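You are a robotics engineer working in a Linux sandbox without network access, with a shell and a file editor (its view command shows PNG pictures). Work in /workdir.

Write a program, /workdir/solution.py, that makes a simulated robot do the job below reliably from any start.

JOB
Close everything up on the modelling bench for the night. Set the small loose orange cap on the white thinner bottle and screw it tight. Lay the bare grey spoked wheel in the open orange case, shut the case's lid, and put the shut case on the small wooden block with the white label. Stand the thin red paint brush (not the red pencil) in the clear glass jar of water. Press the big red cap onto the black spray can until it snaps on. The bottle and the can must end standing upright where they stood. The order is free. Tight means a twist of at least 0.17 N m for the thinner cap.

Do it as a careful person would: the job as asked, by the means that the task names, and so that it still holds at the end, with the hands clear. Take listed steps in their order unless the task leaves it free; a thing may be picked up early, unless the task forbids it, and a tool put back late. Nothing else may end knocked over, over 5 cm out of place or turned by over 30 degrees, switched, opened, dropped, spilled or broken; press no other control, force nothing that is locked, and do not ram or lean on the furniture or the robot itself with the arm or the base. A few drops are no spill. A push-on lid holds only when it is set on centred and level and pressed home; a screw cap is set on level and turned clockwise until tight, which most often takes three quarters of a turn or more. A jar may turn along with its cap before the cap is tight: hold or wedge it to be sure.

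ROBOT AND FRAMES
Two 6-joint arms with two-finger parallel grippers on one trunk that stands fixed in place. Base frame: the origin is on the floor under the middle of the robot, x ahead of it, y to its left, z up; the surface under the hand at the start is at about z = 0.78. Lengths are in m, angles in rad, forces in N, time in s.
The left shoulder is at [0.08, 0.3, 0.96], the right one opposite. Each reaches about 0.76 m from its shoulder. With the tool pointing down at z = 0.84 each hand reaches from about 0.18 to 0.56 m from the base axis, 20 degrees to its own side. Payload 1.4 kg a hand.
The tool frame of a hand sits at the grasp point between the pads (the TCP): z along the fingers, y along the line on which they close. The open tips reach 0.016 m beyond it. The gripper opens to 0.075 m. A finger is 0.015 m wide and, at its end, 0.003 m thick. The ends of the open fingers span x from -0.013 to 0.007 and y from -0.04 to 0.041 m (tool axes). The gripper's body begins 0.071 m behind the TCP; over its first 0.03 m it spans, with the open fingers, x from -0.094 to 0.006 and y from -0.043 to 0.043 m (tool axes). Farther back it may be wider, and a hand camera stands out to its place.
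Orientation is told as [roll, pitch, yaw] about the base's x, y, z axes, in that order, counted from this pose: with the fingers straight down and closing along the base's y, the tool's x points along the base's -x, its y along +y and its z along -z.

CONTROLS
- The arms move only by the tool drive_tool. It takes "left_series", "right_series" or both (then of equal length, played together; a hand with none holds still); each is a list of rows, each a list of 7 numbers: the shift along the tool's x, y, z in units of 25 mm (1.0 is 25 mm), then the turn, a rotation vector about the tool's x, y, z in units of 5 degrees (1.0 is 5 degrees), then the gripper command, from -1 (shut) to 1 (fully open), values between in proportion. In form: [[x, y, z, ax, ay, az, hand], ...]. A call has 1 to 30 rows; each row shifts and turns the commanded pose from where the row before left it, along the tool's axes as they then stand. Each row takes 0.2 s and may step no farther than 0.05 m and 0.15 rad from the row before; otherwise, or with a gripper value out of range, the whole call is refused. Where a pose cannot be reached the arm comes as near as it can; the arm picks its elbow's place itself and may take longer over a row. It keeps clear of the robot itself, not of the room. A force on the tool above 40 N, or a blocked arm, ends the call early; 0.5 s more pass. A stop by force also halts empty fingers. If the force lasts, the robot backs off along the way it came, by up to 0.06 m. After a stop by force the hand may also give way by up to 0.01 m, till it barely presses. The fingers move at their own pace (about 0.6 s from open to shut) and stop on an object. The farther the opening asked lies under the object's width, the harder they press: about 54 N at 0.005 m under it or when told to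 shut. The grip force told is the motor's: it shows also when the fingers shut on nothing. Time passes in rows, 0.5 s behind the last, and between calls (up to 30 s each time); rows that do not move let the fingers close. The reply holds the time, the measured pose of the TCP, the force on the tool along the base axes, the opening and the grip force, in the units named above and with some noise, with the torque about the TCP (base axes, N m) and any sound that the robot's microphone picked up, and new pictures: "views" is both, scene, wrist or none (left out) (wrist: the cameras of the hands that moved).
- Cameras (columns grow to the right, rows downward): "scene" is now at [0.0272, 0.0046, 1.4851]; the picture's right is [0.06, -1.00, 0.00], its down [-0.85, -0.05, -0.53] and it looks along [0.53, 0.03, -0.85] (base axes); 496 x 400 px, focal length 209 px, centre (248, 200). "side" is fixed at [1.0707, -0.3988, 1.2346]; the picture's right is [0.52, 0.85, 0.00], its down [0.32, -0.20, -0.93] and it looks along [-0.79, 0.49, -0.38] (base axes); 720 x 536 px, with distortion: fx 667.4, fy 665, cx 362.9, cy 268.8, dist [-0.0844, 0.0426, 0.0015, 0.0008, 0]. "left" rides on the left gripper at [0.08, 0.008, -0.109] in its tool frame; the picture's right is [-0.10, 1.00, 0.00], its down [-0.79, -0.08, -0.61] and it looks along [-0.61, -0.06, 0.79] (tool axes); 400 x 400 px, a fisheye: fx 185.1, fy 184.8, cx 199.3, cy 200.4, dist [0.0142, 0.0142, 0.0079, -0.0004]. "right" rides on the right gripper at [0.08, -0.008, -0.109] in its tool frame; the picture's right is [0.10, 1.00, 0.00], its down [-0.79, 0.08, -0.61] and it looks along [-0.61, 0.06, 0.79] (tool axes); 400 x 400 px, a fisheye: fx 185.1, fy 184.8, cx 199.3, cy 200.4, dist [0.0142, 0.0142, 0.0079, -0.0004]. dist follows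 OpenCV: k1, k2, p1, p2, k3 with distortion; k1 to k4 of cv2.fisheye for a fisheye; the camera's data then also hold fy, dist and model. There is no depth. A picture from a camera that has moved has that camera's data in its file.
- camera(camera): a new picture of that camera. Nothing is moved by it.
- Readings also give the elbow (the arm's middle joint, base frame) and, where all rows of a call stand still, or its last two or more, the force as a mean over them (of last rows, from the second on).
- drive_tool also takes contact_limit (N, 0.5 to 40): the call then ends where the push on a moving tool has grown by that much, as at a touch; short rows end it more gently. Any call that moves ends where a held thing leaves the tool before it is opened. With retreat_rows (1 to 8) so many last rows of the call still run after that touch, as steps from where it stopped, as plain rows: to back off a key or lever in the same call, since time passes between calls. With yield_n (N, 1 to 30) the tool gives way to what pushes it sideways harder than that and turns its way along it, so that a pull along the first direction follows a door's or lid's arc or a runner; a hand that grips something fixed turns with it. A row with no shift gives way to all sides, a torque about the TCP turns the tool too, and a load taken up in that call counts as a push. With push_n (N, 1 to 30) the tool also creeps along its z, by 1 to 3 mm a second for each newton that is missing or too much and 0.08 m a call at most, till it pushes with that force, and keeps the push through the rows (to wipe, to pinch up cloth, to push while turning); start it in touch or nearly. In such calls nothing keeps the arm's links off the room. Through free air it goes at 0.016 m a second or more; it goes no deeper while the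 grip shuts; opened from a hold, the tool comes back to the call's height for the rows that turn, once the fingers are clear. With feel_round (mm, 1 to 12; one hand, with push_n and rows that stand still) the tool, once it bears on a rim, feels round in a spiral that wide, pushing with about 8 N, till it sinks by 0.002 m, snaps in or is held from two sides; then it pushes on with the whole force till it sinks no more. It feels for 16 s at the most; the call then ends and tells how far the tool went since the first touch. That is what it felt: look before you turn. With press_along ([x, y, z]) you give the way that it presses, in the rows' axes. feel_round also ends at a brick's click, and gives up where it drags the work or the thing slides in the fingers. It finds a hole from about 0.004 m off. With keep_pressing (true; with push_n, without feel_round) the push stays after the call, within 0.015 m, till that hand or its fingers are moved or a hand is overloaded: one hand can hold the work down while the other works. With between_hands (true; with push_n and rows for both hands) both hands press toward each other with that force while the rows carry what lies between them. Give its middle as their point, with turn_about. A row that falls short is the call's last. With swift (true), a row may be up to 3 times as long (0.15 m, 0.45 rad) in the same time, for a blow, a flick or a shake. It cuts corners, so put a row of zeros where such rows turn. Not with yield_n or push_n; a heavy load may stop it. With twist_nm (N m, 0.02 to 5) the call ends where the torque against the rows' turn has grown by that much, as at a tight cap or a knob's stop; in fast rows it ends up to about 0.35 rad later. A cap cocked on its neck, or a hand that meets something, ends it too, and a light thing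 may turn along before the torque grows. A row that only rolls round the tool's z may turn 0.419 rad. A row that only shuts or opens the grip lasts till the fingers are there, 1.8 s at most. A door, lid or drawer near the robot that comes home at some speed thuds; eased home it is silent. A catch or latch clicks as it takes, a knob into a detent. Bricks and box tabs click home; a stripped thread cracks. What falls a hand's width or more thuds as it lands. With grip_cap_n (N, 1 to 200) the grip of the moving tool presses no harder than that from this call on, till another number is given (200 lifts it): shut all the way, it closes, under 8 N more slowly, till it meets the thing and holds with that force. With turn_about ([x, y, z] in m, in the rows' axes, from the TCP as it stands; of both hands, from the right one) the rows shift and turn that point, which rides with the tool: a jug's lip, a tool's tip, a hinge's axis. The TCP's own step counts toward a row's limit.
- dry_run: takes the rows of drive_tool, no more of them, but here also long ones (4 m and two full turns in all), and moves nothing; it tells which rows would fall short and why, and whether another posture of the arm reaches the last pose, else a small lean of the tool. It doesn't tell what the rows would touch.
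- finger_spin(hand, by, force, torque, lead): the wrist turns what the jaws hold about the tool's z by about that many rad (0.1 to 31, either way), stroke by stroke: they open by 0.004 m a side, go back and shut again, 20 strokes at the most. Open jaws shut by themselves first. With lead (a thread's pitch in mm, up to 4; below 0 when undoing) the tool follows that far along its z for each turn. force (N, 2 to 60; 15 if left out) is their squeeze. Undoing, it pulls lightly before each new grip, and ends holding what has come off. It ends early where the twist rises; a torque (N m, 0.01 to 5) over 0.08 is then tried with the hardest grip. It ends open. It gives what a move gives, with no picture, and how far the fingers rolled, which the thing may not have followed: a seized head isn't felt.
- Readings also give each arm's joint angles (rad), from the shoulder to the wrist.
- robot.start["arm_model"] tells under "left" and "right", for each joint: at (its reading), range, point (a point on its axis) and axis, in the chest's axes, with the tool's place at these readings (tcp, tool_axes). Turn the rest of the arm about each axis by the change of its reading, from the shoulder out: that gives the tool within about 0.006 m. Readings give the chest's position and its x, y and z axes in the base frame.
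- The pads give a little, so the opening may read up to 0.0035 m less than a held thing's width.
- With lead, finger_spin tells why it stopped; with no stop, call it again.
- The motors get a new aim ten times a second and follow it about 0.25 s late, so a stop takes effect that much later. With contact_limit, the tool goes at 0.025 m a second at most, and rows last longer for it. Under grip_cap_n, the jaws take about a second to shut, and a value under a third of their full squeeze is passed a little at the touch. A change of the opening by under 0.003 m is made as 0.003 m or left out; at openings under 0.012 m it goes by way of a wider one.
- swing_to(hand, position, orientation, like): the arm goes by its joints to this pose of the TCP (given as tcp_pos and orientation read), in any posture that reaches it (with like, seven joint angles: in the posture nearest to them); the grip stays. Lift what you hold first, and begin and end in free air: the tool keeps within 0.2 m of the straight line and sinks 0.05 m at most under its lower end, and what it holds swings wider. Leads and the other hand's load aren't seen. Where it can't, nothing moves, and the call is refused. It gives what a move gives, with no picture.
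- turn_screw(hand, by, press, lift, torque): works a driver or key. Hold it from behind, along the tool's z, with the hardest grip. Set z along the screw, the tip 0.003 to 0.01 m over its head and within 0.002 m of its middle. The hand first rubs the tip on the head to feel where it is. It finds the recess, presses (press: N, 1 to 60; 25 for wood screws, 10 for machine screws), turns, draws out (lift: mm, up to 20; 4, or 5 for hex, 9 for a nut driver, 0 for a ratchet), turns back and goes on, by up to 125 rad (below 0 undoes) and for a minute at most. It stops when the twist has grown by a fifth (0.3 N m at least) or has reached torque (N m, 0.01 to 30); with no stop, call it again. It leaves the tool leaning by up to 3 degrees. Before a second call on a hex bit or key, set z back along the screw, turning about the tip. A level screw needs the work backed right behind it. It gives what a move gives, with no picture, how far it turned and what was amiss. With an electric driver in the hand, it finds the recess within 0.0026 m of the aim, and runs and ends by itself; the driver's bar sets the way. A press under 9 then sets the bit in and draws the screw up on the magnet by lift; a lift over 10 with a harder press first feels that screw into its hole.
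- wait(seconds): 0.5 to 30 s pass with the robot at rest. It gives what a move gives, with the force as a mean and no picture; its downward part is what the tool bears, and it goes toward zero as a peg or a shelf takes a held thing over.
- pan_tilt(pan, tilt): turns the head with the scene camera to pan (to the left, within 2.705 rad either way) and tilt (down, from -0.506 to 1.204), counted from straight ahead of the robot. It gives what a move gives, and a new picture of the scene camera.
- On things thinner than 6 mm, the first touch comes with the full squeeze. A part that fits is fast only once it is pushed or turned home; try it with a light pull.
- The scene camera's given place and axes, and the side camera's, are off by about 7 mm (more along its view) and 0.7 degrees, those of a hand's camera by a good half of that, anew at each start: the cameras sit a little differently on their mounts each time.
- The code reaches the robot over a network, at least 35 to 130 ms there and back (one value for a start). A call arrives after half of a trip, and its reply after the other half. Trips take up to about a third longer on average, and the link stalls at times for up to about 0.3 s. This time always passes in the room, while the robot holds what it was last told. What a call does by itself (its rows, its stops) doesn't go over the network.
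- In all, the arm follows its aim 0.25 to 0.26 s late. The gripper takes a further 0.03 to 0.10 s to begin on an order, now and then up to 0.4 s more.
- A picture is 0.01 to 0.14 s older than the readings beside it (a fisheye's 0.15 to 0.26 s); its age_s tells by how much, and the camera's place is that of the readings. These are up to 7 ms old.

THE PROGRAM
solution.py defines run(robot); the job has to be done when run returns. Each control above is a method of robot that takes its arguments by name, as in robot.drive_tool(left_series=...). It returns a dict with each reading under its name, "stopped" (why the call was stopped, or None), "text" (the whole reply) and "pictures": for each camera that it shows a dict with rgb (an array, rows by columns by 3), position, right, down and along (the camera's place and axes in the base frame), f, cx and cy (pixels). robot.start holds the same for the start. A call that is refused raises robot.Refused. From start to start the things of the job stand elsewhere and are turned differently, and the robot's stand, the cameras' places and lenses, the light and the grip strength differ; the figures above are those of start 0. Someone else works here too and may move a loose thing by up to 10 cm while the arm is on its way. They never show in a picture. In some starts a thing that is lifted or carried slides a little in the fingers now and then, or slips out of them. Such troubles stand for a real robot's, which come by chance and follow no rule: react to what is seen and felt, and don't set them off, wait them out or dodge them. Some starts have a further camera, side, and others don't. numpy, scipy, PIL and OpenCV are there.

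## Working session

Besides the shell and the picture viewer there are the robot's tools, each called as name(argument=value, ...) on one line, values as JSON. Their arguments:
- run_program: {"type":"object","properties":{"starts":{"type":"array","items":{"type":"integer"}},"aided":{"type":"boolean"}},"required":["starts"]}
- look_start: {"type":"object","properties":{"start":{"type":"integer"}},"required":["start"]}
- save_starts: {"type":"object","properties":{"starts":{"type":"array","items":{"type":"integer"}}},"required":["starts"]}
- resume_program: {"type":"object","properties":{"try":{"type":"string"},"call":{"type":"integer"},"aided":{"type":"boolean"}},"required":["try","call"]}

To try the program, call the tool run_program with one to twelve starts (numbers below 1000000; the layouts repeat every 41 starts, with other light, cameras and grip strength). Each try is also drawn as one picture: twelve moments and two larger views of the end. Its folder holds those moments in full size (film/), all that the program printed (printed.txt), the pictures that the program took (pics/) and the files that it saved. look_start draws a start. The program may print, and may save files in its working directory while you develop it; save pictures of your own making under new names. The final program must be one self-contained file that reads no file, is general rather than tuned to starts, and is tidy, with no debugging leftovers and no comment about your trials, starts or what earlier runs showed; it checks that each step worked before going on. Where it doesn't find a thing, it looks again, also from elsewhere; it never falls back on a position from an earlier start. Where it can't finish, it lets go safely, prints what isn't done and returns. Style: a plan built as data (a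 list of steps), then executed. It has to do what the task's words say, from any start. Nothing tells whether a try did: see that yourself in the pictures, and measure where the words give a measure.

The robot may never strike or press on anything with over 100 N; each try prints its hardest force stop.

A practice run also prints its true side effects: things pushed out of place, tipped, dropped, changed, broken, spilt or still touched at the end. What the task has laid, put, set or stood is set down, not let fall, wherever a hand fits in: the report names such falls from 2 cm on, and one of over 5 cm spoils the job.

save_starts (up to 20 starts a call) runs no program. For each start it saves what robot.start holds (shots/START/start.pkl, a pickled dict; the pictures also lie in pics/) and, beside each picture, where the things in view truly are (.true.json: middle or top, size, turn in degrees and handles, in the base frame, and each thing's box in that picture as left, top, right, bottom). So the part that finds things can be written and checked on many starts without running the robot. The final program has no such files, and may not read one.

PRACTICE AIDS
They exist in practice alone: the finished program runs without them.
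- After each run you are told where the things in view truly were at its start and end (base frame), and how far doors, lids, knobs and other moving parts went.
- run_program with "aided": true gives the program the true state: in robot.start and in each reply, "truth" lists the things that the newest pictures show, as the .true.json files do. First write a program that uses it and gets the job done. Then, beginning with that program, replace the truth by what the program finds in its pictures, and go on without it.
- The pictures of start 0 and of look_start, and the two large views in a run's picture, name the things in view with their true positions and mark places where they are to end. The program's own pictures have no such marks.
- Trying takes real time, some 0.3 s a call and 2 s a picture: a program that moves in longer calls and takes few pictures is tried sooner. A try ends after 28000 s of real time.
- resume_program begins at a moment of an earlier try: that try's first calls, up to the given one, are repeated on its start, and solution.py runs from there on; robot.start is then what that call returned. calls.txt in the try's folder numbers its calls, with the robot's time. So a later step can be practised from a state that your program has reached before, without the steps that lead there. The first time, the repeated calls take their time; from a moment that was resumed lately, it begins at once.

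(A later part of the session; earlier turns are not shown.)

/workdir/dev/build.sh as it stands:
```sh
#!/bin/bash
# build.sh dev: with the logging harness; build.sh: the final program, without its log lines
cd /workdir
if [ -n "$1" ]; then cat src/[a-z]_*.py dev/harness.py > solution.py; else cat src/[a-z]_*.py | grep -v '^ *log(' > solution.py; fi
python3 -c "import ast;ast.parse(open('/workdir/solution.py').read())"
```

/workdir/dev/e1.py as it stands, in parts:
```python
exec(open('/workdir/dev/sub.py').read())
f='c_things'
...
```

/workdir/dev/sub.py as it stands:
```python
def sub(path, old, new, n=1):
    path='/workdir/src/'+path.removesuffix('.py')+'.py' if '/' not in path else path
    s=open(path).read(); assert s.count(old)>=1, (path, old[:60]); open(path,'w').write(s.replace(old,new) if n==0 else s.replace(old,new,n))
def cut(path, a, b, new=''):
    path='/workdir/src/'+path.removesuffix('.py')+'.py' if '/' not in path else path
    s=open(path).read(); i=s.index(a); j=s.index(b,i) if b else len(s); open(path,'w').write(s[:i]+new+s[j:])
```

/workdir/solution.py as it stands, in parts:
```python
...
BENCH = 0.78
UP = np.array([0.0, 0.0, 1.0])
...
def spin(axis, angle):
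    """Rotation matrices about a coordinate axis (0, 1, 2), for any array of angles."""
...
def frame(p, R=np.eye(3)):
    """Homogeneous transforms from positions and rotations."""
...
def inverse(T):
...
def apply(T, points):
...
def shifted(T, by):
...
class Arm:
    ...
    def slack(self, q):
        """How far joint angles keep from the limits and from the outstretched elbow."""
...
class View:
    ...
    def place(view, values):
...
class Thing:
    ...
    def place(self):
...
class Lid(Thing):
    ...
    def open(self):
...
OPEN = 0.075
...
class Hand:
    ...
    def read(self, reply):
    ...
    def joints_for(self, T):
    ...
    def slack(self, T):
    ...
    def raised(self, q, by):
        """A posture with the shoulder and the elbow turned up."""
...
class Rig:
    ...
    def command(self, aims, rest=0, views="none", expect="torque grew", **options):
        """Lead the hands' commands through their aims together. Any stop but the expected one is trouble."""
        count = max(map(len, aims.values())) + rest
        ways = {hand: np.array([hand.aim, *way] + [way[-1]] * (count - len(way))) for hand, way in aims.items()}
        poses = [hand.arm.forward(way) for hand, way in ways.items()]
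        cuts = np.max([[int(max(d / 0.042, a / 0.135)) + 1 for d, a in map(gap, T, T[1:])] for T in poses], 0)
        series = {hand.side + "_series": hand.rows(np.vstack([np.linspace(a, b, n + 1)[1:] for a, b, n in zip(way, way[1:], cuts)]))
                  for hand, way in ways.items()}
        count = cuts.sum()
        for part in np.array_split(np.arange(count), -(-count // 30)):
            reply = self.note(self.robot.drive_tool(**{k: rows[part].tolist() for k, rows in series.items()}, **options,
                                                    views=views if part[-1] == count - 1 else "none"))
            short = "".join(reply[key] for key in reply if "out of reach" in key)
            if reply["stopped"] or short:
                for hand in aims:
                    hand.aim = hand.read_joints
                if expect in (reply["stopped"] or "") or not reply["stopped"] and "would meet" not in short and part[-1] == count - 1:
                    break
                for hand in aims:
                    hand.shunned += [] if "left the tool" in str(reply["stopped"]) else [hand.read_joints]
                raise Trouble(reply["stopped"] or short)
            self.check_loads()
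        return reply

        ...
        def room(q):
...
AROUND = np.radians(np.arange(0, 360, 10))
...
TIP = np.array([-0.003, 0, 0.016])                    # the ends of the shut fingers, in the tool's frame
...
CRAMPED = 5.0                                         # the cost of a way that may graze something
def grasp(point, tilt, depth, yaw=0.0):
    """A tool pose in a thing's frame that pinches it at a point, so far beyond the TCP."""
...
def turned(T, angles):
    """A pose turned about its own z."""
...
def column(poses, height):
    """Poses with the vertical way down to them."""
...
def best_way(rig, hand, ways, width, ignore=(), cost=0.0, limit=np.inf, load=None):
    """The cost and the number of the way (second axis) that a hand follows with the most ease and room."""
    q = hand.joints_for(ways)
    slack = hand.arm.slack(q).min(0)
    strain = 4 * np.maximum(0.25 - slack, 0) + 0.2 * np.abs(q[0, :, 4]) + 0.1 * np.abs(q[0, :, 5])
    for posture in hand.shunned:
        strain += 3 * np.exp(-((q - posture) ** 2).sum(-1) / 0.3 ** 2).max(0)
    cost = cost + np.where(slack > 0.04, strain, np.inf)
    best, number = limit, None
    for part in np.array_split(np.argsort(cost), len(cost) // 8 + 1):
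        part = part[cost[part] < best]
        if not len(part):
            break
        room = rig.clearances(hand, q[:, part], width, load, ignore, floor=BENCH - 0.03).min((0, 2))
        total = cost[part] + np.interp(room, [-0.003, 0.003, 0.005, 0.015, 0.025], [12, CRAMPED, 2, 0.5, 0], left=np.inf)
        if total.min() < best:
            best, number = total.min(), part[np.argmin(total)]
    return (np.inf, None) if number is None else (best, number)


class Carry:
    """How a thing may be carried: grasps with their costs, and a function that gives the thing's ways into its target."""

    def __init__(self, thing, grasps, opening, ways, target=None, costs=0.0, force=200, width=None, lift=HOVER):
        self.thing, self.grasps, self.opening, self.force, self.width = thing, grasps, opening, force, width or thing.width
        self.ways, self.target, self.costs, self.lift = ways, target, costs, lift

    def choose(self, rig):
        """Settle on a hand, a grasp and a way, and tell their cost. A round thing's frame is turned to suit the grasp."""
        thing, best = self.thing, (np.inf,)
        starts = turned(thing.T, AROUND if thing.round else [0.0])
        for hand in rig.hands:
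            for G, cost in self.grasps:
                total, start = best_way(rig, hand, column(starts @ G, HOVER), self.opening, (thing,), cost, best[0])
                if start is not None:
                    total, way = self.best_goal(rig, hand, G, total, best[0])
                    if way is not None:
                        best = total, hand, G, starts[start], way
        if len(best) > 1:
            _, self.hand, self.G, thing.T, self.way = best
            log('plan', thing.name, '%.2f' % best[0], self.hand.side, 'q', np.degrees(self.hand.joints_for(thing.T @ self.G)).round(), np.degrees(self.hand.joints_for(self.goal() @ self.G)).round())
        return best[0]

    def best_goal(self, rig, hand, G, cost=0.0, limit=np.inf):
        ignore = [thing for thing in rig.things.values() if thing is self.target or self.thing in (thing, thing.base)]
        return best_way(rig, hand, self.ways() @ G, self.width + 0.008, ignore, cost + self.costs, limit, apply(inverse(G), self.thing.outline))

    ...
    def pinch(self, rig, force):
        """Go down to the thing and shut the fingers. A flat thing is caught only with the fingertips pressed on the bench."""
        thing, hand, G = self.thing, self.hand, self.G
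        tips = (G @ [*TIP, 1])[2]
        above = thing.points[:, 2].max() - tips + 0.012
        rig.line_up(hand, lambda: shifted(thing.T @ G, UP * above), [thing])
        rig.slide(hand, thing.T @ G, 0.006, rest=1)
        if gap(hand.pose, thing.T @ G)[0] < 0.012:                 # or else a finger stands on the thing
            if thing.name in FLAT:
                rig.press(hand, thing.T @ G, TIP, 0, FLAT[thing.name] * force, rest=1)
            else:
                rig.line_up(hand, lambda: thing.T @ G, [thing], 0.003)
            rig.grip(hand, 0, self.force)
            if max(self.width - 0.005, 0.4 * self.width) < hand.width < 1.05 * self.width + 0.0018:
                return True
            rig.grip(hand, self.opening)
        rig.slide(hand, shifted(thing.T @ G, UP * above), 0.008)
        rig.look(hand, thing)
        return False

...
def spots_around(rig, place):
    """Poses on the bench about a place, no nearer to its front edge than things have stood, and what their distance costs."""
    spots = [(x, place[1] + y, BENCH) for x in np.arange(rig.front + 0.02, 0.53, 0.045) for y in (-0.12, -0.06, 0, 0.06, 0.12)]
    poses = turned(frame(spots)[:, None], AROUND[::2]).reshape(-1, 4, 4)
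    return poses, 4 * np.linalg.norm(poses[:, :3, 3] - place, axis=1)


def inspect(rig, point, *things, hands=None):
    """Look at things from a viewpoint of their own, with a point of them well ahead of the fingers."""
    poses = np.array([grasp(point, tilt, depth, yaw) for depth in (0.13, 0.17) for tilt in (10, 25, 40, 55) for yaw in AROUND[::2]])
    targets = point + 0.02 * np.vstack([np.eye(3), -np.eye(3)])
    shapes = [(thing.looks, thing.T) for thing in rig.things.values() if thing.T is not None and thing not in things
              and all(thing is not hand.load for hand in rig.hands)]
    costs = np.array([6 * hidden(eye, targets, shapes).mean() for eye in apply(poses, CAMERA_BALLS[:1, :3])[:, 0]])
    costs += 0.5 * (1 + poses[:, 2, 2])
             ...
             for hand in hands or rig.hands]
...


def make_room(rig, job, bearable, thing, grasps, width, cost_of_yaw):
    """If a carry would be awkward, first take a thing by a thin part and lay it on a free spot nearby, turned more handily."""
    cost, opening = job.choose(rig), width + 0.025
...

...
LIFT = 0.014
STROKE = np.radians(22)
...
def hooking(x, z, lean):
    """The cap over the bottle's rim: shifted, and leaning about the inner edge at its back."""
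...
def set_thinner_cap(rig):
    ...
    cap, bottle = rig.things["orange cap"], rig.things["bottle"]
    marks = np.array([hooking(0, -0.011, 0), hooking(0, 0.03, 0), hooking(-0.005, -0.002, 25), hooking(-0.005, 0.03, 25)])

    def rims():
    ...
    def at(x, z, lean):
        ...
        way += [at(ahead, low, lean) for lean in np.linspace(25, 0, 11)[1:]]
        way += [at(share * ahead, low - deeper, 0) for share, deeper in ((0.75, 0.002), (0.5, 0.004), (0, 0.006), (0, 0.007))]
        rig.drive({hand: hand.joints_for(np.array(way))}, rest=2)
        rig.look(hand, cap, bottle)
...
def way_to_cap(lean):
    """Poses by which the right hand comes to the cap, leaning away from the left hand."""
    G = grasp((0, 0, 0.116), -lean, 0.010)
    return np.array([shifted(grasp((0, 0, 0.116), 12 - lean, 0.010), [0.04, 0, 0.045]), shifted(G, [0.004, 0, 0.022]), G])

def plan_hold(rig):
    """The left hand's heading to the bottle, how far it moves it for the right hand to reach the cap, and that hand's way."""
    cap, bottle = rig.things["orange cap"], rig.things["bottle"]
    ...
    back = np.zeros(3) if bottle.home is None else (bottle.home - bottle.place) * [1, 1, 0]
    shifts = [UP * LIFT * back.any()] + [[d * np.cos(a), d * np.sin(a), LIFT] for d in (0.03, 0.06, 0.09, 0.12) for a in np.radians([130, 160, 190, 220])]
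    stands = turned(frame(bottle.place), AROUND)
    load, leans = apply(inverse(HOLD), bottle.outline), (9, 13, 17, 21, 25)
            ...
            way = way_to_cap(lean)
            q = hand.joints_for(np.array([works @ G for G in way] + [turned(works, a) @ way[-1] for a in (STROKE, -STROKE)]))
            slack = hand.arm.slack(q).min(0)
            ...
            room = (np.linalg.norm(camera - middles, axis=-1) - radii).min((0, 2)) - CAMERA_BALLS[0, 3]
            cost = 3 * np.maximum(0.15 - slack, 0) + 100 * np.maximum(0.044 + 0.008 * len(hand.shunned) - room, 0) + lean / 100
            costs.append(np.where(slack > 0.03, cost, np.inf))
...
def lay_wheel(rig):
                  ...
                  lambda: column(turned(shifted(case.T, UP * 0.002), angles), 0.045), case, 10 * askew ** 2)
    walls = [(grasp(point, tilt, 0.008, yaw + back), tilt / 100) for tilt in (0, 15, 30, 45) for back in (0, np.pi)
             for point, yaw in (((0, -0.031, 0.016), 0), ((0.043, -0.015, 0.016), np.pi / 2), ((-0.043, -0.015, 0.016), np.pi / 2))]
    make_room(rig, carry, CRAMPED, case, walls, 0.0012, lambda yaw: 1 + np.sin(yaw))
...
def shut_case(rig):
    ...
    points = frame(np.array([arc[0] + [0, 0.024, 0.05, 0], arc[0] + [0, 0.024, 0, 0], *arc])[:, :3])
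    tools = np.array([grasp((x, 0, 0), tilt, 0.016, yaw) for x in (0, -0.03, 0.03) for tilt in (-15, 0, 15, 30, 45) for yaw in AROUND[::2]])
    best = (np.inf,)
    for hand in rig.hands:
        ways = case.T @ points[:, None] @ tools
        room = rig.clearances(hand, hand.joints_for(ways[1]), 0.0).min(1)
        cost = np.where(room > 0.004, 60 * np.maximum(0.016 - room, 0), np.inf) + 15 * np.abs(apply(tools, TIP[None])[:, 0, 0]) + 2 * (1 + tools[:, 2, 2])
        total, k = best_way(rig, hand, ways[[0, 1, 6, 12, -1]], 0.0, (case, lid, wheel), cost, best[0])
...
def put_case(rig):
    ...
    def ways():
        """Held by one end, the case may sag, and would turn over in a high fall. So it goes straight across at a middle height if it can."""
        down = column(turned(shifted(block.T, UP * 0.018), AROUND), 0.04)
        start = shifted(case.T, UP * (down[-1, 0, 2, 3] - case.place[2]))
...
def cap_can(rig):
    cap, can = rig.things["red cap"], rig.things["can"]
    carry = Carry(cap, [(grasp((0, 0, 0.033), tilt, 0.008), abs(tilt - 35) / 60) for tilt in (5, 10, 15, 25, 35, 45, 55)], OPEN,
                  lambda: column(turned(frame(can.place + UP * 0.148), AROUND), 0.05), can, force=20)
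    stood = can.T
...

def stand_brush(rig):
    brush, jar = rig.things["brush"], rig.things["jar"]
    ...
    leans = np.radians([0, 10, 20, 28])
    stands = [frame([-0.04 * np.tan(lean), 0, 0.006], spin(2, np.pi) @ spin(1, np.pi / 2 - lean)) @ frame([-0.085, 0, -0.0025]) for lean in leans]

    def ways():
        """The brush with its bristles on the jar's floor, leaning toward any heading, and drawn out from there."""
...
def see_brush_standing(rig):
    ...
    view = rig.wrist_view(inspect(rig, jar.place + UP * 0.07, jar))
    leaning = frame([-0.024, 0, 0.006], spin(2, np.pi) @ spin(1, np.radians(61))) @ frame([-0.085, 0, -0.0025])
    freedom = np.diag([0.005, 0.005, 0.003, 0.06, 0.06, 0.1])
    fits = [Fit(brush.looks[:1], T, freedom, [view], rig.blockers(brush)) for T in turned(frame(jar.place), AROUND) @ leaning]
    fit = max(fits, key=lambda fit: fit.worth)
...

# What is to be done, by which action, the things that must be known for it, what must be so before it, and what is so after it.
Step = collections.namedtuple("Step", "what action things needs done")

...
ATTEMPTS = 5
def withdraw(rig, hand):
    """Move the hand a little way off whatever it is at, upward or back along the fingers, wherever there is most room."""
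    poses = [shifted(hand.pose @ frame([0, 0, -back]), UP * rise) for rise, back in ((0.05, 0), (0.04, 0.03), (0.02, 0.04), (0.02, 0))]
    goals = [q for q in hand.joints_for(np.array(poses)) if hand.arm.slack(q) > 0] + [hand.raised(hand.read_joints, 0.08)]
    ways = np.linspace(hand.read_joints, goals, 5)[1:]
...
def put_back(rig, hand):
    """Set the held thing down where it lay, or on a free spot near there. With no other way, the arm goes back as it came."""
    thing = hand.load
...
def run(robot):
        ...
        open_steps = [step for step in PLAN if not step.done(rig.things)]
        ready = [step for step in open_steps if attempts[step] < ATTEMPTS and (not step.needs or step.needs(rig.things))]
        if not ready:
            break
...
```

```bash
cd /workdir && cat > dev/e2.py <<'E'
exec(open('/workdir/dev/sub.py').read())
f='e_jobs'
sub(f,'''        total = cost[part] + np.interp(room, [-0.003, 0.003, 0.005, 0.015, 0.025], [12, CRAMPED, 2, 0.5, 0], left=np.inf)''',
'''        total = cost[part] + np.interp(room, [-0.003, 0.003, 0.005, 0.015, 0.025], [12, CRAMPED, 2, 0.5, 0], np.inf)''')
sub(f,'''"""How a thing may be carried: grasps with their costs, and a function that gives the thing's ways into its target."""''',
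 '''"""How a thing may be carried: grasps with their costs, and a function that gives its ways into its target."""''')
sub(f,'''        self.thing, self.grasps, self.opening, self.force, self.width = thing, grasps, opening, force, width or thing.width
        self.ways, self.target, self.costs, self.lift = ways, target, costs, lift''',
'''        self.thing, self.grasps, self.opening, self.force = thing, grasps, opening, force
        self.ways, self.target, self.costs, self.lift = ways, target, costs, lift
        self.width = width or thing.width
        self.hand = self.G = self.way = None          # the chosen hand, grasp and number of the way''')
sub(f,'''"""Settle on a hand, a grasp and a way, and tell their cost. A round thing's frame is turned to suit the grasp."""''',
 '''"""Settle on a hand, a grasp and a way, and tell their cost. A round thing's frame is turned to suit them."""''')
sub(f,'''        return best_way(rig, hand, self.ways() @ G, self.width + 0.008, ignore, cost + self.costs, limit, apply(inverse(G), self.thing.outline))''',
'''        load = apply(inverse(G), self.thing.outline)
        return best_way(rig, hand, self.ways() @ G, self.width + 0.008, ignore, cost + self.costs, limit, load)''')
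sub(f,'''"""Go down to the thing and shut the fingers. A flat thing is caught only with the fingertips pressed on the bench."""''',
 '''"""Go down to the thing and shut the fingers. A flat thing is caught only with the fingertips on the bench."""''')
sub(f,'''    """Poses on the bench about a place, no nearer to its front edge than things have stood, and what their distance costs."""
    spots = [(x, place[1] + y, BENCH) for x in np.arange(rig.front + 0.02, 0.53, 0.045) for y in (-0.12, -0.06, 0, 0.06, 0.12)]''',
'''    """Poses on the bench about a place, no nearer to its front edge than things have stood, and their costs."""
    spots = [(x, place[1] + y, BENCH)
             for x in np.arange(rig.front + 0.02, 0.53, 0.045) for y in (-0.12, -0.06, 0, 0.06, 0.12)]''')
sub(f,'''    poses = np.array([grasp(point, tilt, depth, yaw) for depth in (0.13, 0.17) for tilt in (10, 25, 40, 55) for yaw in AROUND[::2]])''',
'''    poses = np.array([grasp(point, tilt, depth, yaw)
                      for depth in (0.13, 0.17) for tilt in (10, 25, 40, 55) for yaw in AROUND[::2]])''')
sub(f,'''"""If a carry would be awkward, first take a thing by a thin part and lay it on a free spot nearby, turned more handily."""''',
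 '''"""If a carry would be awkward, first take a thing by a thin part and lay it nearby, turned more handily."""''')
sub(f,'''    marks = np.array([hooking(0, -0.011, 0), hooking(0, 0.03, 0), hooking(-0.005, -0.002, 25), hooking(-0.005, 0.03, 25)])''',
'''    marks = np.array([hooking(0, -0.011, 0), hooking(0, 0.03, 0),
                      hooking(-0.005, -0.002, 25), hooking(-0.005, 0.03, 25)])''')
sub(f,'''        way += [at(share * ahead, low - deeper, 0) for share, deeper in ((0.75, 0.002), (0.5, 0.004), (0, 0.006), (0, 0.007))]''',
'''        way += [at(share * ahead, low - deeper, 0)
                for share, deeper in ((0.75, 0.002), (0.5, 0.004), (0, 0.006), (0, 0.007))]''')
sub(f,'''    G = grasp((0, 0, 0.116), -lean, 0.010)
    return np.array([shifted(grasp((0, 0, 0.116), 12 - lean, 0.010), [0.04, 0, 0.045]), shifted(G, [0.004, 0, 0.022]), G])''',
'''    first, last = (grasp((0, 0, 0.116), tilt, 0.010) for tilt in (12 - lean, -lean))
    return np.array([shifted(first, [0.04, 0, 0.045]), shifted(last, [0.004, 0, 0.022]), last])''')
sub(f,'''"""The left hand's heading to the bottle, how far it moves it for the right hand to reach the cap, and that hand's way."""''',
 '''"""The left hand's heading to the bottle, its shift into the right hand's reach, and that hand's way to the cap."""''')
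sub(f,'''    shifts = [UP * LIFT * back.any()] + [[d * np.cos(a), d * np.sin(a), LIFT] for d in (0.03, 0.06, 0.09, 0.12) for a in np.radians([130, 160, 190, 220])]''',
'''    shifts = [UP * LIFT * back.any()] + [[d * np.cos(a), d * np.sin(a), LIFT]
                                         for d in (0.03, 0.06, 0.09, 0.12) for a in np.radians([130, 160, 190, 220])]''')
sub(f,'''            q = hand.joints_for(np.array([works @ G for G in way] + [turned(works, a) @ way[-1] for a in (STROKE, -STROKE)]))''',
'''            strokes = [turned(works, angle) @ way[-1] for angle in (STROKE, -STROKE)]
            q = hand.joints_for(np.array([works @ G for G in way] + strokes))''')
sub(f,'''            cost = 3 * np.maximum(0.15 - slack, 0) + 100 * np.maximum(0.044 + 0.008 * len(hand.shunned) - room, 0) + lean / 100''',
'''            lack = np.maximum(0.038 + 0.008 * len(hand.shunned) - room, 0)
            cost = 3 * np.maximum(0.15 - slack, 0) + 100 * lack + lean / 100''')
sub(f,'''    walls = [(grasp(point, tilt, 0.008, yaw + back), tilt / 100) for tilt in (0, 15, 30, 45) for back in (0, np.pi)
             for point, yaw in (((0, -0.031, 0.016), 0), ((0.043, -0.015, 0.016), np.pi / 2), ((-0.043, -0.015, 0.016), np.pi / 2))]''',
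'''    walls = [(grasp((x, y, 0.016), tilt, 0.008, yaw + back), tilt / 100)
             for tilt in (0, 15, 30, 45) for back in (0, np.pi)
             for x, y, yaw in ((0, -0.031, 0), (0.043, -0.015, np.pi / 2), (-0.043, -0.015, np.pi / 2))]''')
sub(f,'''    tools = np.array([grasp((x, 0, 0), tilt, 0.016, yaw) for x in (0, -0.03, 0.03) for tilt in (-15, 0, 15, 30, 45) for yaw in AROUND[::2]])''',
'''    tools = np.array([grasp((x, 0, 0), tilt, 0.016, yaw)
                      for x in (0, -0.03, 0.03) for tilt in (-15, 0, 15, 30, 45) for yaw in AROUND[::2]])
    awkward = 15 * np.abs(apply(tools, TIP[None])[:, 0, 0]) + 2 * (1 + tools[:, 2, 2])''')
sub(f,'''np.inf) + 15 * np.abs(apply(tools, TIP[None])[:, 0, 0]) + 2 * (1 + tools[:, 2, 2])''','np.inf) + awkward')
sub(f,'''        """Held by one end, the case may sag, and would turn over in a high fall. So it goes straight across at a middle height if it can."""''',
'''        """Held by one end, the case may sag, and would turn over in a high fall.
        So it goes straight across at a middle height if it can."""''')
sub(f,'''    carry = Carry(cap, [(grasp((0, 0, 0.033), tilt, 0.008), abs(tilt - 35) / 60) for tilt in (5, 10, 15, 25, 35, 45, 55)], OPEN,
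                  lambda: column(turned(frame(can.place + UP * 0.148), AROUND), 0.05), can, force=20)''',
'''    grasps = [(grasp((0, 0, 0.033), tilt, 0.008), abs(tilt - 35) / 60) for tilt in (5, 10, 15, 25, 35, 45, 55)]
    carry = Carry(cap, grasps, OPEN, lambda: column(turned(frame(can.place + UP * 0.148), AROUND), 0.05), can, force=20)''')
sub(f,'''    stands = [frame([-0.04 * np.tan(lean), 0, 0.006], spin(2, np.pi) @ spin(1, np.pi / 2 - lean)) @ frame([-0.085, 0, -0.0025]) for lean in leans]''',
'''    stands = [standing(-0.04 * np.tan(lean), lean) for lean in leans]''')
sub(f,'''def stand_brush(rig):''','''def standing(x, lean):
    """The brush in the jar's frame, with its bristles on the floor at x and its handle leaning toward +x."""
    return frame([x, 0, 0.006], spin(2, np.pi) @ spin(1, np.pi / 2 - lean)) @ frame([-0.085, 0, -0.0025])


def stand_brush(rig):''')
sub(f,'''    leaning = frame([-0.024, 0, 0.006], spin(2, np.pi) @ spin(1, np.radians(61))) @ frame([-0.085, 0, -0.0025])
''','''    poses = turned(frame(jar.place), AROUND) @ standing(-0.024, np.radians(29))
''')
sub(f,'for T in turned(frame(jar.place), AROUND) @ leaning]','for T in poses]')
f='f_plan'
sub(f,'''# What is to be done, by which action, the things that must be known for it, what must be so before it, and what is so after it.''',
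'''# What is to be done, by which action, the things that must be known for it,
# what must be so before it, and what is so after it.''')
sub(f,'''    """Move the hand a little way off whatever it is at, upward or back along the fingers, wherever there is most room."""
    poses = [shifted(hand.pose @ frame([0, 0, -back]), UP * rise) for rise, back in ((0.05, 0), (0.04, 0.03), (0.02, 0.04), (0.02, 0))]
    goals = [q for q in hand.joints_for(np.array(poses)) if hand.arm.slack(q) > 0] + [hand.raised(hand.read_joints, 0.08)]''',
'''    """Move the hand a little off whatever it is at, upward or back along the fingers, wherever there is most room."""
    poses = [shifted(hand.pose @ frame([0, 0, -back]), UP * rise)
             for rise, back in ((0.05, 0), (0.04, 0.03), (0.02, 0.04), (0.02, 0))]
    goals = [q for q in hand.joints_for(np.array(poses)) if hand.arm.slack(q) > 0]
    goals.append(hand.raised(hand.read_joints, 0.08))''')
sub(f,'''"""Set the held thing down where it lay, or on a free spot near there. With no other way, the arm goes back as it came."""''',
 '''"""Set the held thing down where it lay, or on a free spot near there. Failing that, go back the way it came."""''')
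sub(f,'''        ready = [step for step in open_steps if attempts[step] < ATTEMPTS and (not step.needs or step.needs(rig.things))]''',
'''        ready = [step for step in open_steps
                 if attempts[step] < ATTEMPTS and (not step.needs or step.needs(rig.things))]''')
E
python dev/e2.py && grep -n "" src/*.py | grep -v ': *log(' | awk -F: '{l=$0; sub(/^[^:]*:[^:]*:/,"",l); if (length(l)>120) print $1":"$2": "l}'; cat src/*.py | grep -v '^ *log(' | awk 'length>120'; dev/build.sh; cat > dev/lint.py <<'E'
import ast,re,collections,builtins
s=open('/workdir/solution.py').read(); t=ast.parse(s)
words=collections.Counter(re.findall(r'[A-Za-z_]\w*',s))
for n in ast.walk(t):
    if isinstance(n,(ast.FunctionDef,ast.ClassDef)) and words[n.name]<2: print('unused',n.name)
    if isinstance(n,ast.FunctionDef):
        st=collections.Counter(); ld=collections.Counter()
        for m in ast.walk(n):
            if isinstance(m,ast.Name): (st if isinstance(m.ctx,ast.Store) else ld)[m.id]+=1
        for a in n.args.args: st[a.arg]+=1
        for k in st:
            if not ld[k] and k not in('_','self'): print('local unused',n.name,k)
    if isinstance(n,ast.Attribute) and isinstance(n.ctx,ast.Store):
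        if not any(isinstance(m,ast.Attribute) and m.attr==n.attr and isinstance(m.ctx,ast.Load) for m in ast.walk(t)): print('attr unused',n.attr)
for n in t.body:
    if isinstance(n,ast.Assign):
        for m in ast.walk(n.targets[0]):
            if isinstance(m,ast.Name) and words[m.id]<2: print('const unused',m.id)
import symtable
top=symtable.symtable(s,'x','exec'); G={x.get_name() for x in top.get_symbols() if x.is_assigned() or x.is_imported() or x.is_namespace()}
def walk(tb):
    for x in tb.get_symbols():
        if x.is_global() and x.is_referenced() and x.get_name() not in G and not hasattr(builtins,x.get_name()): print('undefined',tb.get_name(),x.get_name())
    for c in tb.get_children(): walk(c)
walk(top)
print(len(s.splitlines()),'lines')
E
python dev/lint.py; grep -n "log\b" solution.py | grep -v "np.log"; python dev/t17.py "range(40)" 1
```

```text
unused run
2010 lines
3 r1.2 r2.3 r0.4 r1.0 l0.3 l0.4 2.4*
5 r0.0 r2.3 r0.3 r3.6 l0.3 l0.7 0.1
6 r0.3 r2.3* r0.9 r12.2 l0.1 l0.3 0.7
8 r1.2 r1.9 r0.4 r2.3 l0.5 r1.8 1.9*
12 r0.4 r2.4 r0.4 l0.9 l1.4 l1.3* 2.0*
13 r0.9 r2.2 l0.4 l1.6 l0.3 l1.1 2.3*
15 r0.1 r1.9 l1.3 l7.3 l0.3 l1.1 1.0
16 r0.4 r2.5 l0.4 r0.6 l0.6 l1.1 0.2
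19 r1.5 r2.4 r0.5 l1.4 l0.3 l1.9 1.2
21 r1.9 r1.9 l0.2 r1.4 l0.3 l0.2 2.5*
22 r0.1 r1.8 l0.4 l0.7 l0.3 l2.4 0.2
23 r1.8 l0.8* l0.3 r0.7 l0.5 l0.3 0.2
27 r0.9 r2.2 l0.4 l1.6 l1.0 l1.0 2.7*
28 r0.7 r2.2 r1.0 r3.0 l0.0 l0.2 3.0*
29 r0.3 l2.3 l0.4 l2.9 l0.0 l1.4 1.7*
31 r0.6 l2.6 r0.7 r2.3 l0.6 l1.2* 0.3
33 r0.9 r3.2 r0.3 l0.6 l0.2 l0.3 2.2*
34 r0.1 l2.6 r0.4 l0.9 l0.2 l1.3 0.2
36 r1.6 r1.9 r0.2 r0.7 l3.2 l0.9 3.3*
39 r0.3 r1.7 l0.3 r1.3 l0.6 l1.3* 0.9
94.13263440132141
```

```bash
cd /workdir && dev/build.sh dev
```

```text
(no output)
```

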